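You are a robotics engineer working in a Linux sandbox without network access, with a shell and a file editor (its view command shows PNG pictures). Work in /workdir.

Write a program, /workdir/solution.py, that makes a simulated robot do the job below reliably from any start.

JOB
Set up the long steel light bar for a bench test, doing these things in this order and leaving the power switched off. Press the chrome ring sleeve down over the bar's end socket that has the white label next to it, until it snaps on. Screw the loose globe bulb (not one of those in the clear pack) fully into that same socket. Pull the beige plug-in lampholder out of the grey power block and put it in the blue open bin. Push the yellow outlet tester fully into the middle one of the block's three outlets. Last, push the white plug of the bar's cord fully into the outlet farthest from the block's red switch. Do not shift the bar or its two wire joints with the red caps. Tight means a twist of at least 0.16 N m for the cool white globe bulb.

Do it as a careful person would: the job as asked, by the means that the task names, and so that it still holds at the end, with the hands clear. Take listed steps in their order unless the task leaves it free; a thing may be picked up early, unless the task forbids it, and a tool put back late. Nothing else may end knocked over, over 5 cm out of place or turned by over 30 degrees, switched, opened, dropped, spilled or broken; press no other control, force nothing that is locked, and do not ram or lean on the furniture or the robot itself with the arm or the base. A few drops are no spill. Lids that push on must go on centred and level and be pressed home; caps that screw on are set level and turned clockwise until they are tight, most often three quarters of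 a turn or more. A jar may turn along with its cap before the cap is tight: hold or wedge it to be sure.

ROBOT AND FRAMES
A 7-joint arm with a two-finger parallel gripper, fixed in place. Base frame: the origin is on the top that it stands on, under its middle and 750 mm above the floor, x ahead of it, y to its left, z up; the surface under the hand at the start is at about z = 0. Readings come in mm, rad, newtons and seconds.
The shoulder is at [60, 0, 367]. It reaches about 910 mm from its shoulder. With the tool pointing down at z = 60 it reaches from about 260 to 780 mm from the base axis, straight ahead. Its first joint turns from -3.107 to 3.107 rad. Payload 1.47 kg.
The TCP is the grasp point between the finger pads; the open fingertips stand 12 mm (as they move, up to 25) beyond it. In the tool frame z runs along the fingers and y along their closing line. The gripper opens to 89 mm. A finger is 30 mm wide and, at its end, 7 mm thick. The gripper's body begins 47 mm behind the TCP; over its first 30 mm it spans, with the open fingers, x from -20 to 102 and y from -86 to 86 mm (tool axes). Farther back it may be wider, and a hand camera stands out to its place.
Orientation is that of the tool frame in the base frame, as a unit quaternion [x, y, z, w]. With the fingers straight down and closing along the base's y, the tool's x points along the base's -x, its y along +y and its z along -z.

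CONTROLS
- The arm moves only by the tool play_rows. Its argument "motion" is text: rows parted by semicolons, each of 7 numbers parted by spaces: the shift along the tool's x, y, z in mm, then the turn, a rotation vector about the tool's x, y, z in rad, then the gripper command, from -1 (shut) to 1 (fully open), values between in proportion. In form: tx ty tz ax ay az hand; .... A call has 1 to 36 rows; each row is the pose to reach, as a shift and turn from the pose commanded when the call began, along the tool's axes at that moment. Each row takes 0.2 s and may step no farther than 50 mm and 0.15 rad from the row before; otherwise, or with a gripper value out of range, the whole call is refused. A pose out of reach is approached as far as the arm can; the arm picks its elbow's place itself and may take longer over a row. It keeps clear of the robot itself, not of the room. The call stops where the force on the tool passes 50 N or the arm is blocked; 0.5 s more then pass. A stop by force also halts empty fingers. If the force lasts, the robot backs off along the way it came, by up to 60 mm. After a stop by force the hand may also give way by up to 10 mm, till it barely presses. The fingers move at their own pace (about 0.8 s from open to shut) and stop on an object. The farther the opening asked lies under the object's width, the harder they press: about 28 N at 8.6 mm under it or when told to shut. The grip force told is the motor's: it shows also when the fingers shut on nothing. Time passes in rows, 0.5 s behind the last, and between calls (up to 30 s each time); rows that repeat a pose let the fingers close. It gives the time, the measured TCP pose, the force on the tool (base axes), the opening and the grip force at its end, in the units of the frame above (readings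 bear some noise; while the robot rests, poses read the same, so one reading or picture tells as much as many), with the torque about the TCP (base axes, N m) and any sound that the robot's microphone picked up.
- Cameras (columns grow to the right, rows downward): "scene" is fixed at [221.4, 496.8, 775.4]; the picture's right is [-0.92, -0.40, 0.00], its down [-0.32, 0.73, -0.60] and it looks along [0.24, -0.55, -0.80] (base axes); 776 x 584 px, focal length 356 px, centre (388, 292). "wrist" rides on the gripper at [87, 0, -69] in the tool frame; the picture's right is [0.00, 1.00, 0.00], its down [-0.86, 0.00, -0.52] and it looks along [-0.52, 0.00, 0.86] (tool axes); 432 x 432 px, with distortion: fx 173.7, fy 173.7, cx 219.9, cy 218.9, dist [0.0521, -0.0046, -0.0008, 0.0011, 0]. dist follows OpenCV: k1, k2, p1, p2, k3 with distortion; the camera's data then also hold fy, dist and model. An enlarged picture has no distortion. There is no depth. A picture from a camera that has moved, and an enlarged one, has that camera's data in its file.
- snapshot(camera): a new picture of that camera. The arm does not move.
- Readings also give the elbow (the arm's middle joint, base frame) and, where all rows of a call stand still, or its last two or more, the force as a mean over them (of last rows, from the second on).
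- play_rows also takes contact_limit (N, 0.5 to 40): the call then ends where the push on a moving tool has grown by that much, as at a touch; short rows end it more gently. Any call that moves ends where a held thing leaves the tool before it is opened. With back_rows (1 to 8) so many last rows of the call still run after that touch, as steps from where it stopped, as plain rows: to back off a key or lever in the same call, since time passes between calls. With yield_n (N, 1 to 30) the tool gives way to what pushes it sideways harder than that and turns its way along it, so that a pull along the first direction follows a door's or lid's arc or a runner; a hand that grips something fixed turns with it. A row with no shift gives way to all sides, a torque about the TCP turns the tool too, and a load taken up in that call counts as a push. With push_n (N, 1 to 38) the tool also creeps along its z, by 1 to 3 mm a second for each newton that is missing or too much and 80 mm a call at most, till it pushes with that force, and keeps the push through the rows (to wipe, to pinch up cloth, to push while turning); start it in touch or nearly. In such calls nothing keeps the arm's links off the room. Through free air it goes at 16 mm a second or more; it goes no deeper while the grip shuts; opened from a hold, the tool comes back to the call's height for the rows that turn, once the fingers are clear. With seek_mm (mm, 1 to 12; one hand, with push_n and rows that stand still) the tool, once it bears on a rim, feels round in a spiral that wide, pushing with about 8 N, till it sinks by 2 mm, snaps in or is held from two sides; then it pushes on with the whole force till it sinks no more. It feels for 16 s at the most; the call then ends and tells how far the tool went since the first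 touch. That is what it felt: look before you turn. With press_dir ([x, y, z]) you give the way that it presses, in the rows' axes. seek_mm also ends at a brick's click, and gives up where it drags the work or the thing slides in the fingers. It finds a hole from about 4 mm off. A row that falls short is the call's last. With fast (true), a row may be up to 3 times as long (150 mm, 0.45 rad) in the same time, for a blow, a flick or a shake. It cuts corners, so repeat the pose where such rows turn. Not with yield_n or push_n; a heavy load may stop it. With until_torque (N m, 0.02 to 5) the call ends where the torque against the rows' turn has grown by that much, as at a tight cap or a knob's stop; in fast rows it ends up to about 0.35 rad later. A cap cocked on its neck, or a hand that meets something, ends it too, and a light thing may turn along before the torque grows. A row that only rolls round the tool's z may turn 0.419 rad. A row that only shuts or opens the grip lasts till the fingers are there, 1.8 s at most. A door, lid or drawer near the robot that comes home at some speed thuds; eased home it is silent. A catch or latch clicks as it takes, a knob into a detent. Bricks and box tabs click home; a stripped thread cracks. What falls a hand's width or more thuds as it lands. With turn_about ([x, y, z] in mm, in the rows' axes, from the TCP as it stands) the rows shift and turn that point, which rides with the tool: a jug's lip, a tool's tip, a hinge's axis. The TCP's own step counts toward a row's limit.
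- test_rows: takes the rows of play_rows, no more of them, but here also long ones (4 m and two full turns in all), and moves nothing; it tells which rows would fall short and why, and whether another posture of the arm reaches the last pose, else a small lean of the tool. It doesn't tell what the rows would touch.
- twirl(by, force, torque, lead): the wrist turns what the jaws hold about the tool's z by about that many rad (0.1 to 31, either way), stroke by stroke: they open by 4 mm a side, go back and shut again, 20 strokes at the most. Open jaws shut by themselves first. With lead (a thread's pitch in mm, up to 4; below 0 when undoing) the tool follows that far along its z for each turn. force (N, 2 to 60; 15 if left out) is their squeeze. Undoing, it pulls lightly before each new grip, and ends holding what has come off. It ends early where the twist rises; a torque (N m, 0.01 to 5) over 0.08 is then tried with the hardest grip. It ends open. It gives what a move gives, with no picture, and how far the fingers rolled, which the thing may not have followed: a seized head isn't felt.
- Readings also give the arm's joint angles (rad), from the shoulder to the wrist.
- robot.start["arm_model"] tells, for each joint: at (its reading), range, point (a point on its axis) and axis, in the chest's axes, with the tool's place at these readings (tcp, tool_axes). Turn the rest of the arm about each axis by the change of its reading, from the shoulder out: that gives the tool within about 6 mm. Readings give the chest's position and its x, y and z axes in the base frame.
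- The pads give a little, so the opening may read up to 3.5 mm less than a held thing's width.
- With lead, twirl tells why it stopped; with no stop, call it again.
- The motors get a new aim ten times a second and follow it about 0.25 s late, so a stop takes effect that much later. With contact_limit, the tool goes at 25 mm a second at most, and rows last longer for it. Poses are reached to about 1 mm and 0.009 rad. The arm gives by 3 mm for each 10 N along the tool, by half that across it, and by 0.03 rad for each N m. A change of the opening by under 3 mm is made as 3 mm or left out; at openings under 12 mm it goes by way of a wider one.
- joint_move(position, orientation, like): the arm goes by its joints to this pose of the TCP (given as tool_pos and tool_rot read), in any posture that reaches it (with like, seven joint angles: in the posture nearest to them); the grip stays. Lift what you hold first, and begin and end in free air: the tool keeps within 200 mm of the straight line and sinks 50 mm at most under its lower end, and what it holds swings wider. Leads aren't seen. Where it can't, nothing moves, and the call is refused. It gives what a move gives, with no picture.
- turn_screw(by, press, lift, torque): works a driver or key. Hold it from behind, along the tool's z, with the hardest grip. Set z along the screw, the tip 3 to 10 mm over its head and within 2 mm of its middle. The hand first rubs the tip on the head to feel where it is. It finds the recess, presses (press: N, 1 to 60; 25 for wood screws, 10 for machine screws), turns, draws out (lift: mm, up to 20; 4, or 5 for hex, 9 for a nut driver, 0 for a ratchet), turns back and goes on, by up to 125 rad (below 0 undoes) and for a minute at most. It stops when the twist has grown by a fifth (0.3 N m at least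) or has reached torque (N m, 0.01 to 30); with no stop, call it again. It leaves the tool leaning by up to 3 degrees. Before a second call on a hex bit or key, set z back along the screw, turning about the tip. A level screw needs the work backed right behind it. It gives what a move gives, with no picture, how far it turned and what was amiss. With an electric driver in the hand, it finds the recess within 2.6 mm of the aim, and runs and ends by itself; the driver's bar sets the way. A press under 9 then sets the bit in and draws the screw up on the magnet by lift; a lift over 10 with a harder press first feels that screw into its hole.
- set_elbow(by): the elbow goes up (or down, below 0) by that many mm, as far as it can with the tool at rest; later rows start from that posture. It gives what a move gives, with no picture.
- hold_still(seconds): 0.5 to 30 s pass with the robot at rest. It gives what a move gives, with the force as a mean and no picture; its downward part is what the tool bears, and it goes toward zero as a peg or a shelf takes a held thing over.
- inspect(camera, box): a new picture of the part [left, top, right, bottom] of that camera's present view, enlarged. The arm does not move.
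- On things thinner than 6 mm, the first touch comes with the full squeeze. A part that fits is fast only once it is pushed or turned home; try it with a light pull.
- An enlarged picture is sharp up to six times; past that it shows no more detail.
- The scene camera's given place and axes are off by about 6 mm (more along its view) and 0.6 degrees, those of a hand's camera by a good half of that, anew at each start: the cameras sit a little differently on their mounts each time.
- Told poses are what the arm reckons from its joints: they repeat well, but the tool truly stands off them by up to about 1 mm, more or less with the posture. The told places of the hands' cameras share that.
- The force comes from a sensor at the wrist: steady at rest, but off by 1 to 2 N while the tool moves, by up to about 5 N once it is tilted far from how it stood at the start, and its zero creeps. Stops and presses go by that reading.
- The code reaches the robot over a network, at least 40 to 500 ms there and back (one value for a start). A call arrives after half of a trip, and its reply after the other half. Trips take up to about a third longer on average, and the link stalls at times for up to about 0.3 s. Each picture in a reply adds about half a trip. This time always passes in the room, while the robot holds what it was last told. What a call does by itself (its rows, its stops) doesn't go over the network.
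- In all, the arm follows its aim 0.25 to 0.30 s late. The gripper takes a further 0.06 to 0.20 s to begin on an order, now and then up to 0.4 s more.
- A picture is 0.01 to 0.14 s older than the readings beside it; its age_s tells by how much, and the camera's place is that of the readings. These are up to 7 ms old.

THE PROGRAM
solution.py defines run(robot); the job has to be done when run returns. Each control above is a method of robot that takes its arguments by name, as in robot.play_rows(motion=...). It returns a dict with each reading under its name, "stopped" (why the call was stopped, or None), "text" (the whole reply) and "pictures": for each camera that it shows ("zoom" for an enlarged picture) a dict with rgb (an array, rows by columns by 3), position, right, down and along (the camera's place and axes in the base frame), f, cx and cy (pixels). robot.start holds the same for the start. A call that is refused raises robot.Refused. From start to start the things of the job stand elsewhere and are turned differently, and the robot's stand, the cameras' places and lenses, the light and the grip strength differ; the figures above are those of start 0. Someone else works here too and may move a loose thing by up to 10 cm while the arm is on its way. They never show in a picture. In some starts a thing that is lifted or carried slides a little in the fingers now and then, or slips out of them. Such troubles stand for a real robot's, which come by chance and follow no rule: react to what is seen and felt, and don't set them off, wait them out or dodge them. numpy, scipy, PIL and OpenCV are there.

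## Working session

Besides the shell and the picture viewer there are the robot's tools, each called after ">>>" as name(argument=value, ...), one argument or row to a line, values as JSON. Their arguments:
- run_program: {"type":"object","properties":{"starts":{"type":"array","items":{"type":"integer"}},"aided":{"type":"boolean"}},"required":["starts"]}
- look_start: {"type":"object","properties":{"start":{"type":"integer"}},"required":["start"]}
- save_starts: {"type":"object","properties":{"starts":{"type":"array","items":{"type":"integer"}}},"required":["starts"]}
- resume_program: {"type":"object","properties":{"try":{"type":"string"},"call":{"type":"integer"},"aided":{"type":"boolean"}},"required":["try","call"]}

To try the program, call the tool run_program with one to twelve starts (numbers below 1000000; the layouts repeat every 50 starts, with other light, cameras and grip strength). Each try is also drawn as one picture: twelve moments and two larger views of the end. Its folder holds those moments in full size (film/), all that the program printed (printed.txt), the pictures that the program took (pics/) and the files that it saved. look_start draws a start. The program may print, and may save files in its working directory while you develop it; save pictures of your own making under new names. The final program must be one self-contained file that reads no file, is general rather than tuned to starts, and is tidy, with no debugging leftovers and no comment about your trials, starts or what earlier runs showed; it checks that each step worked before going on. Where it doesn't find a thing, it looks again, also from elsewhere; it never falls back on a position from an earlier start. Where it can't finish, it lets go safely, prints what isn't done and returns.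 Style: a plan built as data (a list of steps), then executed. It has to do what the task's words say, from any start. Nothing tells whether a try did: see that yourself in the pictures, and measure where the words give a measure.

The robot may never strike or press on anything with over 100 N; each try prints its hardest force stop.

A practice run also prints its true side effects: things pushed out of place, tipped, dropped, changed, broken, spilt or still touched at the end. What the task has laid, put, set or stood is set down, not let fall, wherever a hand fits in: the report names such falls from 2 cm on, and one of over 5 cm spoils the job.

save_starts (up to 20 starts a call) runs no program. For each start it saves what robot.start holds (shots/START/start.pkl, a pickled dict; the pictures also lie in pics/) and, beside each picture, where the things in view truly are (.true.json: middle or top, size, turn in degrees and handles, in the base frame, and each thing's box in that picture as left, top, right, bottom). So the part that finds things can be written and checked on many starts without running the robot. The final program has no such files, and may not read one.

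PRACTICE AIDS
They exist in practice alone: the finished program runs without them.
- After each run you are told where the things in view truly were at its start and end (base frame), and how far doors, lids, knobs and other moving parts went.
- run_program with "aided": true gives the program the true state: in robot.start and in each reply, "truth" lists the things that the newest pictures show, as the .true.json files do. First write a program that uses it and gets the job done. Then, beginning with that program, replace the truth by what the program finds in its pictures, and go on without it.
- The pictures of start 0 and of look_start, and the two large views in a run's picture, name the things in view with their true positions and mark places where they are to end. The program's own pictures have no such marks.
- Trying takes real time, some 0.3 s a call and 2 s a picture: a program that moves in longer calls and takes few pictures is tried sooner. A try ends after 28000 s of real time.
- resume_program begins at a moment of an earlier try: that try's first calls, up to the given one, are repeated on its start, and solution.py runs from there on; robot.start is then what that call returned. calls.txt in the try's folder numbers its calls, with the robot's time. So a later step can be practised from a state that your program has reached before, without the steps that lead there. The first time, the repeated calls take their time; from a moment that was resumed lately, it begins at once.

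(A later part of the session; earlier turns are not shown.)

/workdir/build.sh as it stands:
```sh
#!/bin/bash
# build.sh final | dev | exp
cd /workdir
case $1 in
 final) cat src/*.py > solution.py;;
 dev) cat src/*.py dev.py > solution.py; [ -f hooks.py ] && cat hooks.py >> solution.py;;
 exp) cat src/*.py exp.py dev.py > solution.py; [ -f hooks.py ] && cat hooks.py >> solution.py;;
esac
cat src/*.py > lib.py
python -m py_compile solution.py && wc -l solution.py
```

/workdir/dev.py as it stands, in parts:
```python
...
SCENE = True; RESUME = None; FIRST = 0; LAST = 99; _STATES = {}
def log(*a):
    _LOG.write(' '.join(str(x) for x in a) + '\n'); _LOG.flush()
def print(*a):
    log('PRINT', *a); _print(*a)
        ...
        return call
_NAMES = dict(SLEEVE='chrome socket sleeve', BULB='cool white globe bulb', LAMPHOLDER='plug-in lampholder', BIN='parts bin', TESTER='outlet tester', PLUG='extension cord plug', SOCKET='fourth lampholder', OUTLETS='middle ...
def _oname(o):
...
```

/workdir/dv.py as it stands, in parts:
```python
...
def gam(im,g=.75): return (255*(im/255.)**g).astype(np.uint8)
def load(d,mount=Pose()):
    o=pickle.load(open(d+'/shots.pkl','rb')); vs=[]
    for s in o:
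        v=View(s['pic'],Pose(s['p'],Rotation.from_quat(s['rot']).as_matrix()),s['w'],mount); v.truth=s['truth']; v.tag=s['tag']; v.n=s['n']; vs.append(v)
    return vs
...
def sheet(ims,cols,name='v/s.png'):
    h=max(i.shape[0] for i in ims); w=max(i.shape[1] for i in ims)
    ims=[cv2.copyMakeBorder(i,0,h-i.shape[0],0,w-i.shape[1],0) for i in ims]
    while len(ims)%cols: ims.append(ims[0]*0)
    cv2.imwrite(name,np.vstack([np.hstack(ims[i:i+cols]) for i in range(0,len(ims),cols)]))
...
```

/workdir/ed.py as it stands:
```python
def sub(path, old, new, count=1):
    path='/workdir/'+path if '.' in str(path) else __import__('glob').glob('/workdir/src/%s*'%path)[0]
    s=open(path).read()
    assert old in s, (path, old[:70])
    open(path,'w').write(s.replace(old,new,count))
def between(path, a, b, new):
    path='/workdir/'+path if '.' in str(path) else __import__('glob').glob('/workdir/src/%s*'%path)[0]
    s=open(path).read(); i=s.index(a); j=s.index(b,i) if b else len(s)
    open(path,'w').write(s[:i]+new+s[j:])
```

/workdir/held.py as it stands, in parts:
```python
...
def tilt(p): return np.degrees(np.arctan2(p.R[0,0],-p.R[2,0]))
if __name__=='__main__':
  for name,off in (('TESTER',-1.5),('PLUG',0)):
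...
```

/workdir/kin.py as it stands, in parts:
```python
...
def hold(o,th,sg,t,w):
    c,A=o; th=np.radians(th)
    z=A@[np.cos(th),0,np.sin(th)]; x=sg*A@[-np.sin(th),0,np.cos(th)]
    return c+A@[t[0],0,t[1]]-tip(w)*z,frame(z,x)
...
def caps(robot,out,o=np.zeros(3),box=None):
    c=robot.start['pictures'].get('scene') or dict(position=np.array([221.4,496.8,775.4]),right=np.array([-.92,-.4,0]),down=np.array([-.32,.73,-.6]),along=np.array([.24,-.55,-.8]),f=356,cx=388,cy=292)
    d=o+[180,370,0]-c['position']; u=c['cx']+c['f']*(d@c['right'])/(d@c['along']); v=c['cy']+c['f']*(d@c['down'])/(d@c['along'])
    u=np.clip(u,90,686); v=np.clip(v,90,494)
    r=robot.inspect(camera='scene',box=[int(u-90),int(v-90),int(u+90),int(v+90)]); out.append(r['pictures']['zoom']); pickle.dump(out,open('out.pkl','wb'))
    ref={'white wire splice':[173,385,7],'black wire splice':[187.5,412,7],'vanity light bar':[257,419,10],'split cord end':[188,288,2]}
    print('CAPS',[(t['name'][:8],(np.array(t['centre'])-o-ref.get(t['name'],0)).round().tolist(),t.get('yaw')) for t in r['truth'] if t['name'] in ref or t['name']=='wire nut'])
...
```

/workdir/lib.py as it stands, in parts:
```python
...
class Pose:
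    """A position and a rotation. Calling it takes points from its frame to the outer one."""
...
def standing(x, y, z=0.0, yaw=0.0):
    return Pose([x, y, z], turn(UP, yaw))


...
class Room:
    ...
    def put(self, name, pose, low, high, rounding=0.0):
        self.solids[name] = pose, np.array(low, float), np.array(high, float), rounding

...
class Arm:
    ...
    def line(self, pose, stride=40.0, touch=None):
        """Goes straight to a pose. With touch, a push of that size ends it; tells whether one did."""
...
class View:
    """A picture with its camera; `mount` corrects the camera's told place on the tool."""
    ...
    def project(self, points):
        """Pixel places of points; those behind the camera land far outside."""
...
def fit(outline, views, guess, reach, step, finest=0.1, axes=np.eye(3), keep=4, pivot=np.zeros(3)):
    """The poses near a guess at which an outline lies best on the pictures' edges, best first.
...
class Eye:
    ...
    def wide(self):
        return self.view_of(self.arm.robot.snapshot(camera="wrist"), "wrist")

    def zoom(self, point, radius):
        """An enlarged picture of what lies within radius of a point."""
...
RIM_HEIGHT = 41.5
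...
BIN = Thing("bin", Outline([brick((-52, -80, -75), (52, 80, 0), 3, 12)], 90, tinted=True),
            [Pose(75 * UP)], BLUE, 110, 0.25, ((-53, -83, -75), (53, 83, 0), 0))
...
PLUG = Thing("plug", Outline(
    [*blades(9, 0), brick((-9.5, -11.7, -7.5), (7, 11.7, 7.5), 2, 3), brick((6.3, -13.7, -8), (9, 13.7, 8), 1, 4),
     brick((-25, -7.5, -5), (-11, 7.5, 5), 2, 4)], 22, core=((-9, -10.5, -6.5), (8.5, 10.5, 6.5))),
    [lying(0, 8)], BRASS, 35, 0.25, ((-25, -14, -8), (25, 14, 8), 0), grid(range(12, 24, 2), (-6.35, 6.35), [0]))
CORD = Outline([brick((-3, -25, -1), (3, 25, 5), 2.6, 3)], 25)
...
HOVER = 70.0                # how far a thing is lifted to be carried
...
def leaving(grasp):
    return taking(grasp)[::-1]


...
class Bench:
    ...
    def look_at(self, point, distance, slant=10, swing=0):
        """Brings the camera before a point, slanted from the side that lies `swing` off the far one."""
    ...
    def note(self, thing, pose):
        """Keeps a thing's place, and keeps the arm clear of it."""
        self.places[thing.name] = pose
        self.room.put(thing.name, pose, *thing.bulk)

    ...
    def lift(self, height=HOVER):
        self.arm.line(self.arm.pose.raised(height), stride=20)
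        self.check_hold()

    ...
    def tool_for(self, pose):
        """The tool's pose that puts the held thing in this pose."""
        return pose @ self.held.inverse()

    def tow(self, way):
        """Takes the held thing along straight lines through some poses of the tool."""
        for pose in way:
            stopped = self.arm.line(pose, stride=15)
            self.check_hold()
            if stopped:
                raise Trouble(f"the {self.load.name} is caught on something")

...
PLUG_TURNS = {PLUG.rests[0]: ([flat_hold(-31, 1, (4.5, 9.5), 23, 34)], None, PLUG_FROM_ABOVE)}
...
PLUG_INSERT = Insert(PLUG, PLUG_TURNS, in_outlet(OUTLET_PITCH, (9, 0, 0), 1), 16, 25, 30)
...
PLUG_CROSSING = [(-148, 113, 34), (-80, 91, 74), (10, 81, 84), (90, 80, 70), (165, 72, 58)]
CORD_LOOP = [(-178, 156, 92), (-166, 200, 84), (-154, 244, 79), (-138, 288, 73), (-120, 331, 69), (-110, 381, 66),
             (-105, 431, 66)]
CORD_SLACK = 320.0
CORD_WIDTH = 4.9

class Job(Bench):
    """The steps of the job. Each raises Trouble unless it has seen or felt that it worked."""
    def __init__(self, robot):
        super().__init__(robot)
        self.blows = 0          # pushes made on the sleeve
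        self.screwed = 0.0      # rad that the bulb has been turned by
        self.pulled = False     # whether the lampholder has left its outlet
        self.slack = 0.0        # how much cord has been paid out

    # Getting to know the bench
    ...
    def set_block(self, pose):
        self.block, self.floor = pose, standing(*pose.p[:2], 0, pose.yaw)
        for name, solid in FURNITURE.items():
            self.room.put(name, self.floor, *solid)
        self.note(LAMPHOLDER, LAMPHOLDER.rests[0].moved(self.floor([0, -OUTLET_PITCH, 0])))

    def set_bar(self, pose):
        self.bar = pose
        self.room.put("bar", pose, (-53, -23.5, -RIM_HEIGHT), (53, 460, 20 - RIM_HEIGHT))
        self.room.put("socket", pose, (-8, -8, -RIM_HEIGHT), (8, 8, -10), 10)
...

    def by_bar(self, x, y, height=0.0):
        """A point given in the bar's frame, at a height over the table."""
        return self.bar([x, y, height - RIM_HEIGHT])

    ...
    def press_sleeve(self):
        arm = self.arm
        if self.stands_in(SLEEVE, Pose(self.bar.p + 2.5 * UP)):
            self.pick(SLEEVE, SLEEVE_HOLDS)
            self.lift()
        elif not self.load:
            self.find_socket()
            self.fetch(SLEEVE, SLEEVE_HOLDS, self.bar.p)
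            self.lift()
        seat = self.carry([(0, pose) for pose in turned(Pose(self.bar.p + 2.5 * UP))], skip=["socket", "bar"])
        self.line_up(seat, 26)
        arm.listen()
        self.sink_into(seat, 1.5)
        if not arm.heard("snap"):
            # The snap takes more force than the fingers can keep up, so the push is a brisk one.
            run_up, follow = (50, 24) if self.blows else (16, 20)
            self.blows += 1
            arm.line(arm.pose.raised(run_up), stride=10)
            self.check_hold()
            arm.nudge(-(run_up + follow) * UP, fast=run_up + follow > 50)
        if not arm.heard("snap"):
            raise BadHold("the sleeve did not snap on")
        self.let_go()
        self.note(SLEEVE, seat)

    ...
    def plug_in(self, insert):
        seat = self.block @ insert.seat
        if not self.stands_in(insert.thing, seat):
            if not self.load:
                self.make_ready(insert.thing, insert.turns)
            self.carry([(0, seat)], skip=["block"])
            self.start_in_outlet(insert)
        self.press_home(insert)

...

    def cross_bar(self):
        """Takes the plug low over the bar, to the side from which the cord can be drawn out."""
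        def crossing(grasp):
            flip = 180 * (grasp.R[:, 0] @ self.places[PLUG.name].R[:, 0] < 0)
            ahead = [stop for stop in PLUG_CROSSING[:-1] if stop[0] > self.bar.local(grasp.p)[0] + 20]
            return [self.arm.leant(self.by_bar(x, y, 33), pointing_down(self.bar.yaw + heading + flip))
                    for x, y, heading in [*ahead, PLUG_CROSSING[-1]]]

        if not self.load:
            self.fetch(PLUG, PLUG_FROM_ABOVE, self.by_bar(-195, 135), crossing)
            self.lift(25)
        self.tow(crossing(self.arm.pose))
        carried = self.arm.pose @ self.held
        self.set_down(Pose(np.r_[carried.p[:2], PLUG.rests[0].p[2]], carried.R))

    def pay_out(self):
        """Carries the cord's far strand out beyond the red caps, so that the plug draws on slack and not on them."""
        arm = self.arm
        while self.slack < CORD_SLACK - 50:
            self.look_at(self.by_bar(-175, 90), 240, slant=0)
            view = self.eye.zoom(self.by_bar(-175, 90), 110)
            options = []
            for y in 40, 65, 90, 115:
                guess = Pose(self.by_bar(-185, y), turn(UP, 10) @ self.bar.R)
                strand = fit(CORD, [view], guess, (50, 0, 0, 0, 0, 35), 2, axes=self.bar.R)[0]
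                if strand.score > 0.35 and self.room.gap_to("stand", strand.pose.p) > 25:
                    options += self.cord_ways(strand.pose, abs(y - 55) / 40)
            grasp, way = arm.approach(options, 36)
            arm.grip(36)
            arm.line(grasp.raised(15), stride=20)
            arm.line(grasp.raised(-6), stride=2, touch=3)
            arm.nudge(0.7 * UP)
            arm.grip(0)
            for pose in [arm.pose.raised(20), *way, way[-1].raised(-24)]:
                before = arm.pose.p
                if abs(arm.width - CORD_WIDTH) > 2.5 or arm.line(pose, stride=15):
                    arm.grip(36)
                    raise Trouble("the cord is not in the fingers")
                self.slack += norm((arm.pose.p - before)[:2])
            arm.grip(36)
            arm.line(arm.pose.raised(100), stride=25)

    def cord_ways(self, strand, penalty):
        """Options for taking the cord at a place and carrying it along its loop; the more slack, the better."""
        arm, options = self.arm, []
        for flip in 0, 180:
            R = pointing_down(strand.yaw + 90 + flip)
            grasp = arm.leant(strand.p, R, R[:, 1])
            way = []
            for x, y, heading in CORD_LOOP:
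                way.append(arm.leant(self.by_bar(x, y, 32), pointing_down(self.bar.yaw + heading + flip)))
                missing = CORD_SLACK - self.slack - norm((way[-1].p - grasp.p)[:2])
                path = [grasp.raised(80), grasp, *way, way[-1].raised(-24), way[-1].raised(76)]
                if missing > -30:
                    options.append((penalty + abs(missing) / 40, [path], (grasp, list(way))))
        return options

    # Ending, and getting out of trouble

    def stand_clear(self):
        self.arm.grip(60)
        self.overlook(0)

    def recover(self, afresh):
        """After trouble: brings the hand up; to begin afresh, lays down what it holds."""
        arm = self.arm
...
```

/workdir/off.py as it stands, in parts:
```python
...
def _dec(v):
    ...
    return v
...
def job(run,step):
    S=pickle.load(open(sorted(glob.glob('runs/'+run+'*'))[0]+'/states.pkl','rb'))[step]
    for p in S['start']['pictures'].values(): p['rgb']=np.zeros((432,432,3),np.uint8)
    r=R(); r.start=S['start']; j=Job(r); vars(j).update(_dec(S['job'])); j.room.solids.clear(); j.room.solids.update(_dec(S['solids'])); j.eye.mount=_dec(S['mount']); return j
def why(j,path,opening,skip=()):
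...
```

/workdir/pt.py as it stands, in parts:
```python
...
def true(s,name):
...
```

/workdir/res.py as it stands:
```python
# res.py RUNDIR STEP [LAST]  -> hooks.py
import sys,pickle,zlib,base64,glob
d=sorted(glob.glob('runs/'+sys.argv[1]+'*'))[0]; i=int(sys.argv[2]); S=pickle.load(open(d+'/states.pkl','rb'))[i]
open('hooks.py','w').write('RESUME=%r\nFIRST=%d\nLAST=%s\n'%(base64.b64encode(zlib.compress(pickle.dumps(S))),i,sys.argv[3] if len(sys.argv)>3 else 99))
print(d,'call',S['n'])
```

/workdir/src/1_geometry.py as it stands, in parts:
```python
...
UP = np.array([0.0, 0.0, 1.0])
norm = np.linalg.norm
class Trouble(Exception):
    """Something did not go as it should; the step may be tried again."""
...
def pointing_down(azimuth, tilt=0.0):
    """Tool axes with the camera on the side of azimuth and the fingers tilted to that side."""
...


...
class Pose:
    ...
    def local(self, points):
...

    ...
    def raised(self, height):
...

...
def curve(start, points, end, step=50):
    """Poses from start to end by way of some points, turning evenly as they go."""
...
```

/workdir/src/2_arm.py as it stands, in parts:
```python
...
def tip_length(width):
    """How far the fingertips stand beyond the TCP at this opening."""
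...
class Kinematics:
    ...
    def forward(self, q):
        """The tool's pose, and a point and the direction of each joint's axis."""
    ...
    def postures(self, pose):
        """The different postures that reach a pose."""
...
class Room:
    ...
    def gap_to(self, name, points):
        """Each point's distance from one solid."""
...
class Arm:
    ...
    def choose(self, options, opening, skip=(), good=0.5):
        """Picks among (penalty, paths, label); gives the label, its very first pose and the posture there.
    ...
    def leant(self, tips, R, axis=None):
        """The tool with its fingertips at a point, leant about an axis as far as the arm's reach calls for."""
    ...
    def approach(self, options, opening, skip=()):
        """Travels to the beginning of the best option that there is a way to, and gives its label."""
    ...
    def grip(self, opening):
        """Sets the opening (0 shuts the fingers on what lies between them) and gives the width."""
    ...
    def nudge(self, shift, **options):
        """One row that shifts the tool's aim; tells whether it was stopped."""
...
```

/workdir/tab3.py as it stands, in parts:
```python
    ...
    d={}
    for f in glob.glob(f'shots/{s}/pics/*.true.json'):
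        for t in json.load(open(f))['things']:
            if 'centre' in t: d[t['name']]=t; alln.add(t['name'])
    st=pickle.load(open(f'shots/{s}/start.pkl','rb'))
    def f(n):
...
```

```bash
cd /workdir && awk '/STEP 10/,0' runs/058_start2/log.txt | sed -E 's/ M \[[^]]*\]//; s/ F \[[^]]*\]//; s/plug_in>make_ready>//' | head -24 | cut -c1-170; python - <<'E'
from off import *
j=job('058_start2',10); a=j.arm
print({k:(v[0].p) for k,v in j.room.solids.items() if k in('post','boom','lamp','plug')})
E
```

```text
STEP 10 push the plug into the outlet farthest from the switch after call 338
#339 play_ find>examine>look_at>grip t512 [ 94.7 771.7 135.2] w 59.7 q [1.47, 1.08, 0.09, 1.06, -0.12, 0.64, -0.0] 
#340 joint find>examine>look_at>go>approach>travel t513 [262.4 739.1 158.9] w 59.7 q [1.26, 0.96, 0.06, 1.27, -0.08, 0.46, 0.0] 
#341 joint find>examine>look_at>go>approach>travel t514 [420.6 661.3  86.3] w 59.7 q [1.06, 1.04, 0.01, 1.4, -0.04, 0.16, 0.02] 
#342 pic 45 find>examine>zoom
   CAPS vanit [1, 0]
   SEE PLUG 0.39 [409.2 699.5   8. ] yaw 101 up [0.0, 0.0, 1.0] TRUE [([407.0, 699.0, 8.0], 9.0, 90)]
#343 joint find>examine>look_at>go>approach>travel t516 [392.9 666.3  86.5] w 59.7 q [1.09, 1.02, 0.01, 1.45, -0.04, 0.13, 0.03] 
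#344 pic 46 find>examine>zoom
   CAPS vanit [1, 0]
   SEE PLUG 0.41 [409.  699.2   8. ] yaw 101 up [0.0, 0.0, 1.0] TRUE [([407.0, 699.0, 8.0], 9.0, 90)]
#345 joint pick>approach>travel t518 [417.2 629.5  94.2] w 59.7 q [1.04, 0.95, 0.02, 1.47, 0.34, 0.3, -0.5] 
#346 joint pick>approach>travel t520 [414.8 613.8 114.6] w 59.7 q [1.03, 0.88, -0.03, 1.49, 0.8, 0.47, -1.07] 
#347 joint pick>approach>travel t521 [408.3 621.7 105. ] w 59.7 q [0.92, 0.93, 0.06, 1.46, 1.2, 0.55, -1.65] 
#348 joint pick>approach>travel t523 [420.  640.3 116.3] w 59.7 q [0.87, 0.98, 0.07, 1.43, 1.66, 0.66, -2.26] 
#349 play_ pick>grip t524 [420.2 640.3 116.3] w 33.5 q [0.87, 0.98, 0.07, 1.43, 1.66, 0.66, -2.26] 
#350 pic 47 pick>track>zoom
   CAPS vanit [1, 0]
   SEE PLUG 0.35 [408.5 697.    8. ] yaw 98 up [0.0, 0.0, 1.0] TRUE [([407.0, 699.0, 8.0], 9.0, 90)]
#351 play_ pick>line t526 [416.8 637.5  56.2] w 33.5 q [0.86, 1.11, 0.11, 1.37, 1.78, 0.61, -2.4] 
#352 pic 48 pick>track>zoom
   CAPS vanit [1, 0]
   SEE PLUG 0.39 [408. 699.   8.] yaw 98 up [0.0, 0.0, 1.0] TRUE [([407.0, 699.0, 8.0], 9.0, 90)]
#353 play_ pick>settle>line t527 [417.3 639.9  56. ] w 33.5 q [0.87, 1.12, 0.11, 1.36, 1.76, 0.62, -2.38] 
{'post': array([-105. ,  170. ,  654.8]), 'boom': array([-105. ,  170. ,  654.8]), 'lamp': array([240.87, 154.58,   0.  ]), 'plug': array([436.86, 694.17,   8.  ])}
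```

```bash
cd /workdir && python - <<'E'
from off import *
for r in ('058_start2','058_start4'):
  j=job(r,10); a=j.arm
  h=PLUG_TURNS[PLUG.rests[0]][0][0]
  why(j,leaving(j.block@PLUG_INSERT.seat@h.pose),34,['plug','block'])
  q=a.kin.postures((j.block@PLUG_INSERT.seat@h.pose).raised(70))[0]
  pts=a.kin.forward(q)[1]; fa=np.linspace(pts[3],pts[4],7)
  print({n:j.room.gap_to(n,fa).min().round() for n in j.room.solids if j.room.gap_to(n,fa).min()<150}, fa[0])
E
```

```text
[263.   204.68 135.81] wrist 389 tester 20 [([0.6, 0.1, 0.0, 2.5, 0.3, 1.0, 0.3], 133), ([0.5, 0.6, -0.0, 2.0, -2.8, -1.0, -2.9], 121)]
[263.   204.68  65.81] wrist 399 bin -4 [([0.6, 0.4, 0.0, 2.5, 0.4, 0.8, 0.2], 144), ([0.9, 0.9, -0.5, 2.0, -2.4, -1.0, 3.0], 108)]
[288.75 204.79 108.67] wrist 414 tester 15 [([0.5, 0.3, 0.0, 2.4, 0.3, 0.9, 0.3], 154), ([0.5, 0.8, -0.0, 1.9, -2.8, -1.0, -2.9], 111)]
[288.75 204.79 168.67] wrist 411 tester 60 [([0.5, 0.1, 0.0, 2.4, 0.3, 1.1, 0.3], 140), ([0.5, 0.6, -0.0, 1.9, -2.9, -1.1, -2.8], 89)]
{} [137.71  51.88 649.68]
[263.32 204.18 136.03] wrist 389 tester 20 [([0.6, 0.1, 0.0, 2.5, 0.4, 1.0, 0.3], 133), ([0.5, 0.6, -0.0, 2.0, -2.8, -1.0, -2.9], 121)]
[263.32 204.18  66.03] wrist 398 tester 4 [([0.6, 0.4, 0.0, 2.5, 0.4, 0.8, 0.2], 144), ([0.9, 0.9, -0.5, 2.0, -2.4, -1.0, 3.0], 148)]
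[289.07 204.15 108.89] wrist 413 tester 15 [([0.5, 0.3, 0.0, 2.4, 0.3, 0.9, 0.3], 154), ([0.5, 0.8, -0.0, 1.9, -2.8, -1.0, -2.9], 111)]
[289.07 204.15 168.89] wrist 411 tester 60 [([0.5, 0.1, 0.0, 2.4, 0.3, 1.1, 0.3], 140), ([0.5, 0.6, -0.0, 1.9, -2.9, -1.1, -2.8], 89)]
{} [137.62  51.49 649.85]
```

```bash
cd /workdir && cat > lay.py <<'E'
import glob,json,pickle,numpy as np
from lib import *
np.set_printoptions(precision=1,suppress=True,linewidth=200)
class R: Refused=RuntimeError
def truth(s):
    T={}
    for f in glob.glob(f'shots/{s}/pics/*.true.json'):
        j=json.load(open(f)); j=j if isinstance(j,list) else j.get('things',j)
        for t in j:
            if 'centre' in t: T[t['name']]=t
    ref={'fourth lampholder':(279,203),'middle bench outlet':(240,-245),'voltage pen':(335,-250),'mounting crossbar':(375,210),'vanity light bar':(257,419)}
    d=[np.array(T[k]['centre'][:2])-v for k,v in ref.items() if k in T]
    return T,np.r_[(np.median(d,axis=0)/5).round()*5,0]
def job(s):
    T,o=truth(s); r=R(); r.start=pickle.load(open(f'shots/{s}/start.pkl','rb')); j=Job(r)
    j.room.put("shelf", Pose(), (400, -900, 640), (900, 250, 900))
    j.set_block(Pose(o+[240,-245,40])); j.set_bar(standing(*(o+[279,203,41.5]),6))
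    b=T.get('parts bin'); j.T,j.o=T,o
    if b: j.note(BIN,standing(*b['centre'][:2],75,b['yaw']))
    return j
if __name__=='__main__':
    for s in range(35):
        T,o=truth(s); b=T.get('parts bin')
        print((s,*(np.array(b['centre'][:2])-o[:2]-[240,-245]).astype(int).tolist(),int(b['yaw'])%180) if b else s,end=' ')
E
python lay.py
```

```text
(0, 202, -26, 174) 1 (2, 183, 3, 178) (3, 232, -177, 176) 4 (5, 226, -161, 172) (6, 231, -142, 179) (7, 223, -142, 163) (8, 209, -20, 179) 9 10 (11, 205, -92, 177) 12 13 14 (15, 223, -157, 7) (16, 232, -212, 1) (17, 240, -188, 0) 18 (19, 204, -105, 3) 20 (21, 200, -14, 0) (22, 205, -79, 5) 23 24 25 26 27 (28, 234, -151, 175) 29 30 (31, 224, -155, 178) 32 (33, 200, 100, 175) 34 
```

```bash
cd /workdir && python - <<'E'
from ed import *
sub(6,'''    def cross_bar(self):''','''    def low_way(self, start, end, rise=0):
        """The tool's way with the plug: close over the table, and wide of the bulb."""
        first, last = self.floor.local([start.p, end.p])
        lane = [self.floor([x, y, np.interp(y, (last[1] + 150, PLUG_LANE[0][1]), (last[2] + rise, first[2]))])
                for x, y in PLUG_LANE if last[1] + 50 < y < first[1] - 50]
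        return curve(start, lane, end)

    def carry(self, targets, then=lambda pose: [], skip=()):
        """The plug is towed, not carried: its cord, lifted, would lift the wires and their caps."""
        if self.load is not PLUG:
            return super().carry(targets, then, skip)
        arm, options = self.arm, []
        for (cost, pose), rise in itertools.product(targets, (0, 30)):
            tool = self.tool_for(pose)
            way = self.low_way(arm.pose, tool.raised(25), rise)
            options.append((cost + rise / 60, [[arm.pose, *way, *leaving(tool)[1:]], *then(pose)], (pose, way)))
        pose, way = arm.choose(options, self.hold.opening, skip)[0]
        self.tow(way)
        return pose

    def cross_bar(self):''')
sub(6,'CORD_SLACK = 320.0','PLUG_LANE = [(190, 420), (120, 250), (45, 130)]     # from the table under the block\nCORD_SLACK = 320.0')
sub(6,'self.carry([(0, seat)], skip=["block"])','self.carry([(0, seat.raised(insert.prongs - 6))], skip=["block"])')
sub(6,'''            self.lift()
            if goal is None:''','''            self.lift(25 if thing is PLUG else HOVER)
            if goal is None:''')
E
python res.py 058_start6 8 9; cat >> hooks.py <<'E'
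def top(job):
    job.look_at(job.by_bar(-110, 170), 420, slant=0); job.eye.wide()
_c1 = carry_out
def carry_out(job, step):
    r = _c1(job, step)
    if step.title.startswith(('bring', 'pay')): top(job)
    return r
E
./build.sh dev
```

```text
runs/058_start6 call 331
1796 solution.py
```

>>> resume_program(
  try="058_start6",
  call=331,
  aided=true,
)

```text
start 6: the program ran to its end; ended at 544 s after 57 calls; force stops 0; side effects: none; picture: runs/060_start6/film.png
truly, at the start (base frame, mm): fourth lampholder middle [279.0, 253.0, 17.0], turned to 0.0 degrees (shut -2.0, open 2.0); plug-in lampholder middle [240.0, -245.0, 53.0], turned -90.0 degrees; parts bin top [471.0, -337.0, 4.0], turned 179.0 degrees; outlet tester middle [328.0, -41.0, 14.0], turned -107.0 degrees; middle bench outlet middle [240.0, -195.0, 31.0], turned -90.0 degrees; extension cord plug middle [71.0, 370.0, 8.0], turned -91.0 degrees; left bench outlet middle [240.0, -145.0, 31.0], turned -90.0 degrees; voltage pen button middle [338.0, -214.0, 20.0], slid to -0.0 (shut 0.0, open 2.0); battery cap middle [325.0, -127.0, 10.0], turned 99.0 degrees; parts dish middle [590.0, -155.0, 21.0], turned -90.0 degrees; voltage pen middle [335.0, -200.0, 9.0], turned 99.0 degrees; cool white globe bulb middle [440.0, 100.0, 50.0], turned -90.0 degrees; parts bin middle [471.0, -337.0, 38.0], turned 179.0 degrees; test button middle [250.0, -284.0, 42.0], slid to -0.0 (shut 0.0, open 3.0); power block switch middle [240.0, -342.0, 44.0], turned to -12.0 degrees (shut -12.0, open 12.0); cross screwdriver middle [345.0, -425.0, 15.0], turned -84.0 degrees
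truly, at the end (base frame, mm): plug-in lampholder middle [471.0, -340.0, 33.0], turned -32.0 degrees; parts bin top [471.0, -337.0, 4.0], turned 179.0 degrees; outlet tester middle [237.0, -195.0, 60.0], turned -90.0 degrees; middle bench outlet middle [240.0, -195.0, 31.0], turned -90.0 degrees; extension cord plug middle [396.0, 345.0, 8.0], turned 7.0 degrees; left bench outlet middle [240.0, -145.0, 31.0], turned -90.0 degrees; black lead middle [250.0, 412.0, 34.0]; white lead middle [244.0, 416.0, 31.0]; extension cord middle [152.0, 419.0, 6.0]; cool white globe bulb middle [279.0, 254.0, 66.0], turned -83.0 degrees; neutral cord tail middle [183.0, 385.0, 3.0]; wire nut middle [169.0, 445.0, 7.0], turned -151.0 degrees; split cord end middle [190.0, 338.0, 2.0], turned -92.0 degrees; live cord tail middle [198.0, 400.0, 3.0]; third lampholder middle [264.0, 398.0, 17.0], turned to 0.0 degrees (shut -2.0, open 2.0); wire nut middle [178.0, 468.0, 7.0], turned -126.0 degrees
truly, parts that move: fourth lampholder turns from -2 (shut) to 2 (open) degrees: 0 at the start, -0.1 to 0 on the way, -0.1 at the end; voltage pen button slides from 0 (shut) to 2 (open) mm: -0 at the start, -0 to -0 on the way, -0 at the end; test button slides from 0 (shut) to 3 (open) mm: -0 at the start, -0 to -0 on the way, -0 at the end; power block switch turns from -12 (shut) to 12 (open) degrees: -12 at the start, -12 to -12 on the way, -12 at the end; dimmer knob turns from -135 (shut) to 135 (open) degrees: 135 at the start, 135 to 135 on the way, 135 at the end; third lampholder turns from -2 (shut) to 2 (open) degrees: 0 at the start, 0 to 0 on the way, 0 at the end; desk lamp shade turns from 0 (shut) to 30 (open) degrees: -0 at the start, -0 to -0 on the way, -0 at the end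; desk lamp button slides from 0 (shut) to 4 (open) mm: -0 at the start, -0 to -0 on the way, -0 at the end
The job is done.
```

```bash
cd /workdir && cat > bp.py <<'E'
# bp.py RUN.. : bar-frame plan views of all wide shots tagged 'top'
import pickle,sys,glob,cv2,numpy as np
from lib import *
from dv import gam,sheet
import off
def barview(v,bar,x0=-330,x1=260,y0=-130,y1=520,k=.85):
    X,Y=np.meshgrid(np.arange(x0,x1,1/k),np.arange(y1,y0,-1/k))
    im=cv2.remap(np.ascontiguousarray(gam(v.rgb,.6)[...,::-1]),v.project(bar(np.dstack([X,Y,np.full_like(X,5-RIM_HEIGHT)]))).astype(np.float32),None,cv2.INTER_LINEAR); ov=im.copy()
    for x in range(x0//50*50+50,x1,50):
        c=int((x-x0)*k); cv2.line(ov,(c,0),(c,999),(0,255,0),1); x%100 or cv2.putText(im,str(x),(c,10),0,.35,(0,255,255))
    for y in range(y0//50*50+50,y1,50):
        c=int((y1-y)*k); cv2.line(ov,(0,c),(999,c),(0,255,0),1); cv2.putText(im,str(y),(0,c),0,.35,(0,255,255))
    return cv2.addWeighted(im,.85,ov,.15,0)
ims=[]
for run in sys.argv[2:]:
  for d in sorted(glob.glob('runs/'+run+'*')):
    S=pickle.load(open(d+'/states.pkl','rb')); bar=off._dec(S[max(S)]['job'])['bar']
    for s in pickle.load(open(d+'/shots.pkl','rb')):
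        if s['tag'].endswith('top>wide'):
            im=barview(View(s['pic'],Pose(s['p'],Rotation.from_quat(s['rot']).as_matrix()),s['w'],Pose(*s['mount'])),bar); cv2.putText(im,'%s #%d'%(d[5:],s['n']),(300,25),0,.5,(0,255,255)); ims.append(im)
sheet(ims,int(sys.argv[1]))
E
python bp.py 2 060; grep -E "CAPS|SEE" runs/060*/log.txt | cut -c1-120
```

```text
   CAPS black [1, 1] white [0, 0]
   SEE PLUG 0.36 [ 70.4 369.4   8. ] yaw -1 up [0.0, 0.0, 1.0] TRUE [([71.0, 370.0, 8.0], -90.0, 92)]
   SEE PLUG 0.44 [ 71.1 369.6   8. ] yaw -1 up [0.0, 0.0, 1.0] TRUE [([71.0, 370.0, 8.0], -90.0, 92)]
   SEE PLUG 0.36 [ 70.4 369.3   8. ] yaw -0 up [0.0, 0.0, 1.0] TRUE [([71.0, 370.0, 8.0], -90.0, 92)]
   CAPS vanit [0, 1]
   SEE PLUG 0.31 [ 70.2 369.    8. ] yaw 0 up [0.0, 0.0, 1.0] TRUE [([71.0, 370.0, 8.0], -90.0, 92)]
   SEE CORD 0.59 [116.4 276.4   0. ] yaw 30 up [0.0, 0.0, 1.0] 
   SEE CORD 0.62 [ 97.9 299.5   0. ] yaw 33 up [0.0, 0.0, 1.0] 
   SEE CORD 0.67 [ 82.1 323.    0. ] yaw 34 up [0.0, 0.0, 1.0] 
   SEE CORD 0.55 [ 67.9 346.6   0. ] yaw 26 up [0.0, 0.0, 1.0] 
```

View /workdir/v/s.png

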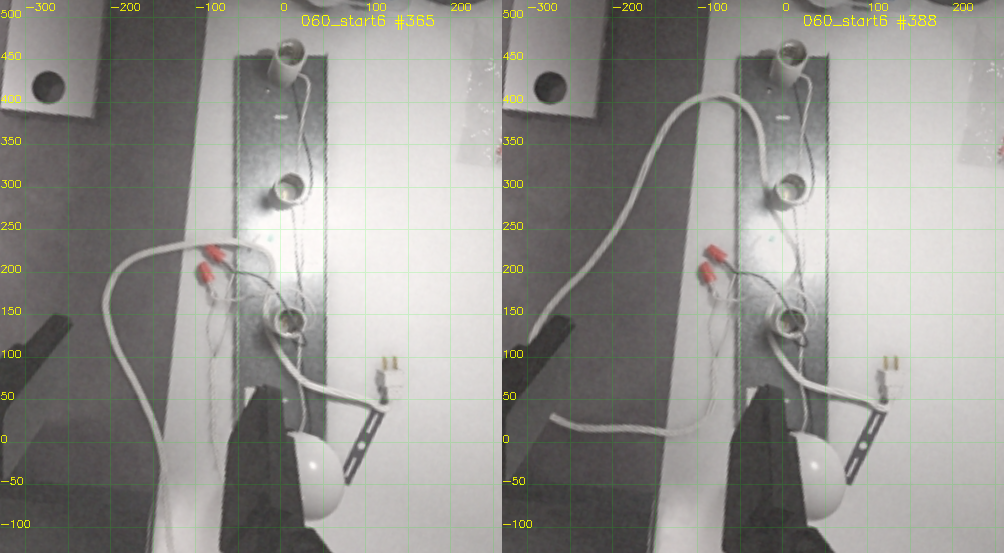

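```bash
cd /workdir && python - <<'E'
from ed import *
between(6,'CORD_LOOP = [','CORD_WIDTH','''CORD_LOOP = [(-190, 156, 90), (-182, 200, 82), (-170, 244, 78), (-154, 288, 75), (-136, 331, 72), (-120, 381, 70),
             (-110, 431, 70)]
PLUG_LANE = [(190, 420), (120, 250), (45, 130)]     # from the table under the block
CORD_MARK = (-200, 190), 860.0      # a point of the cord as it first lies, and how far that is from its split end
CORD_NEAR_SIDE = 125.0              # that distance, less y, for a point of the cord that lies well on its loop
''')
sub(6,'''        self.slack = 0.0        # how much cord has been paid out
''','''        self.mark = CORD_MARK   # the point of the cord that was last laid down
''')
between(6,'    def pay_out(self):','    # Ending, and getting','''    def pay_out(self):
        """Carries the cord's far strand out beyond the red caps, so that the plug draws on slack and not on them."""
        arm = self.arm
        while self.mark[1] - self.mark[0][1] > CORD_NEAR_SIDE + 45:
            middle = self.by_bar(-235, 95)
            self.look_at(middle, 260, slant=0)
            view, options = self.eye.zoom(middle, 130), []
            for y in 40, 65, 90, 115, 140:
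                guess = Pose(self.by_bar(-240, y), self.bar.R)
                strand = fit(CORD, [view], guess, (100, 0, 0, 0, 0, 50), 2, axes=self.bar.R)[0]
                if strand.score > 0.42 and self.room.gap_to("stand", strand.pose.p) > 25:
                    options += self.cord_ways(strand.pose)
            grasp, way, length = arm.approach(options, 36)
            arm.grip(36)
            arm.line(grasp.raised(15), stride=20)
            arm.line(grasp.raised(-6), stride=2, touch=3)
            arm.nudge(0.7 * UP)
            arm.grip(0)
            for pose in [arm.pose.raised(20), *way, way[-1].raised(-24)]:
                if abs(arm.width - CORD_WIDTH) > 2.5 or arm.line(pose, stride=15):
                    arm.grip(36)
                    raise Trouble("the cord is not in the fingers")
                self.mark = self.bar.local(arm.pose([0, 0, tip_length(0)]))[:2], length
            arm.grip(36)
            arm.line(arm.pose.raised(100), stride=25)

    def cord_ways(self, strand):
        """Options for taking the cord at a place and carrying it along its loop; the less is left behind, the better."""
        arm, options, taken = self.arm, [], self.bar.local(strand.p)[:2]
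        length = self.mark[1] - norm(taken - self.mark[0])
        for flip in 0, 180:
            R = pointing_down(strand.yaw + 90 + flip)
            grasp = arm.leant(strand.p, R, R[:, 1])
            way = []
            for x, y, heading in (stop for stop in CORD_LOOP if stop[1] > taken[1] + 40):
                way.append(arm.leant(self.by_bar(x, y, 32), pointing_down(self.bar.yaw + heading + flip)))
                surplus = length - y - CORD_NEAR_SIDE
                path = [grasp.raised(80), grasp, *way, way[-1].raised(-24), way[-1].raised(76)]
                if surplus > -25:
                    options.append((abs(surplus) / 40 + abs(taken[1] - 70) / 80, [path], (grasp, list(way), length)))
        return options

''')
E
python res.py 058_start6 8 10; cat >> hooks.py <<'E'
def top(job):
    job.look_at(job.by_bar(-110, 170), 420, slant=0); job.eye.wide()
_c1 = carry_out; SCENE = False
def carry_out(job, step):
    r = _c1(job, step)
    if step.title.startswith(('pay', 'push the plug')): log('NOTE mark', job.mark); top(job)
    return r
E
./build.sh dev
```

```text
runs/058_start6 call 331
1797 solution.py
```

>>> resume_program(
  try="058_start6",
  call=331,
  aided=true,
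)

```text
start 6: the program ran to its end; ended at 662 s after 150 calls; force stops 0; side effects: cord plug is still touched; picture: runs/061_start6/film.png
truly, at the start (base frame, mm): fourth lampholder middle [279.0, 253.0, 17.0], turned to 0.0 degrees (shut -2.0, open 2.0); plug-in lampholder middle [240.0, -245.0, 53.0], turned -90.0 degrees; parts bin top [471.0, -337.0, 4.0], turned 179.0 degrees; outlet tester middle [328.0, -41.0, 14.0], turned -107.0 degrees; middle bench outlet middle [240.0, -195.0, 31.0], turned -90.0 degrees; extension cord plug middle [71.0, 370.0, 8.0], turned -91.0 degrees; left bench outlet middle [240.0, -145.0, 31.0], turned -90.0 degrees; voltage pen button middle [338.0, -214.0, 20.0], slid to -0.0 (shut 0.0, open 2.0); battery cap middle [325.0, -127.0, 10.0], turned 99.0 degrees; parts dish middle [590.0, -155.0, 21.0], turned -90.0 degrees; voltage pen middle [335.0, -200.0, 9.0], turned 99.0 degrees; cool white globe bulb middle [440.0, 100.0, 50.0], turned -90.0 degrees; parts bin middle [471.0, -337.0, 38.0], turned 179.0 degrees; test button middle [250.0, -284.0, 42.0], slid to -0.0 (shut 0.0, open 3.0); power block switch middle [240.0, -342.0, 44.0], turned to -12.0 degrees (shut -12.0, open 12.0); cross screwdriver middle [345.0, -425.0, 15.0], turned -84.0 degrees
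truly, at the end (base frame, mm): plug-in lampholder middle [471.0, -340.0, 33.0], turned -32.0 degrees; parts bin top [471.0, -337.0, 4.0], turned 179.0 degrees; outlet tester middle [237.0, -195.0, 60.0], turned -90.0 degrees; middle bench outlet middle [240.0, -195.0, 31.0], turned -90.0 degrees; extension cord plug middle [142.0, 373.0, 290.0], turned -11.0 degrees; left bench outlet middle [240.0, -145.0, 31.0], turned -90.0 degrees; extension cord middle [129.0, 487.0, 54.0]; black lead middle [251.0, 411.0, 34.0]; white lead middle [244.0, 421.0, 31.0]; split cord end middle [145.0, 360.0, 3.0], turned -152.0 degrees; neutral cord tail middle [171.0, 400.0, 4.0]; cool white globe bulb middle [279.0, 253.0, 66.0], turned -83.0 degrees; live cord tail middle [186.0, 402.0, 3.0]; wire nut middle [169.0, 459.0, 7.0], turned -155.0 degrees; third lampholder middle [264.0, 398.0, 17.0], turned to 0.0 degrees (shut -2.0, open 2.0); wire nut middle [179.0, 468.0, 7.0], turned -131.0 degrees
truly, parts that move: fourth lampholder turns from -2 (shut) to 2 (open) degrees: 0 at the start, 0 to 0 on the way, 0 at the end; voltage pen button slides from 0 (shut) to 2 (open) mm: -0 at the start, -0 to -0 on the way, -0 at the end; test button slides from 0 (shut) to 3 (open) mm: -0 at the start, -0 to -0 on the way, -0 at the end; power block switch turns from -12 (shut) to 12 (open) degrees: -12 at the start, -12 to -12 on the way, -12 at the end; reset button slides from 0 (shut) to 3 (open) mm: -0 at the start, -0 to -0 on the way, -0 at the end; third lampholder turns from -2 (shut) to 2 (open) degrees: 0 at the start, 0 to 0 on the way, 0 at the end; second lampholder turns from -2 (shut) to 2 (open) degrees: 0 at the start, 0 to 0 on the way, 0 at the end; first lampholder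 turns from -2 (shut) to 2 (open) degrees: 0 at the start, 0 to 0 on the way, 0 at the end
While trying to push the plug into the outlet farthest from the switch: there is no way to reach it.
While trying to push the plug into the outlet farthest from the switch: there is no way to reach it.
While trying to push the plug into the outlet farthest from the switch: there is no way to reach it.
While trying to push the plug into the outlet farthest from the switch: there is no way to reach it.
While trying to push the plug into the outlet farthest from the switch: there is no way to reach it.
While trying to push the plug into the outlet farthest from the switch: there is no way to reach it.
While trying to push the plug into the outlet farthest from the switch: there is no way to reach it.
While trying to push the plug into the outlet farthest from the switch: there is no way to reach it.
Not done: push the plug into the outlet farthest from the switch; take the hand away
```

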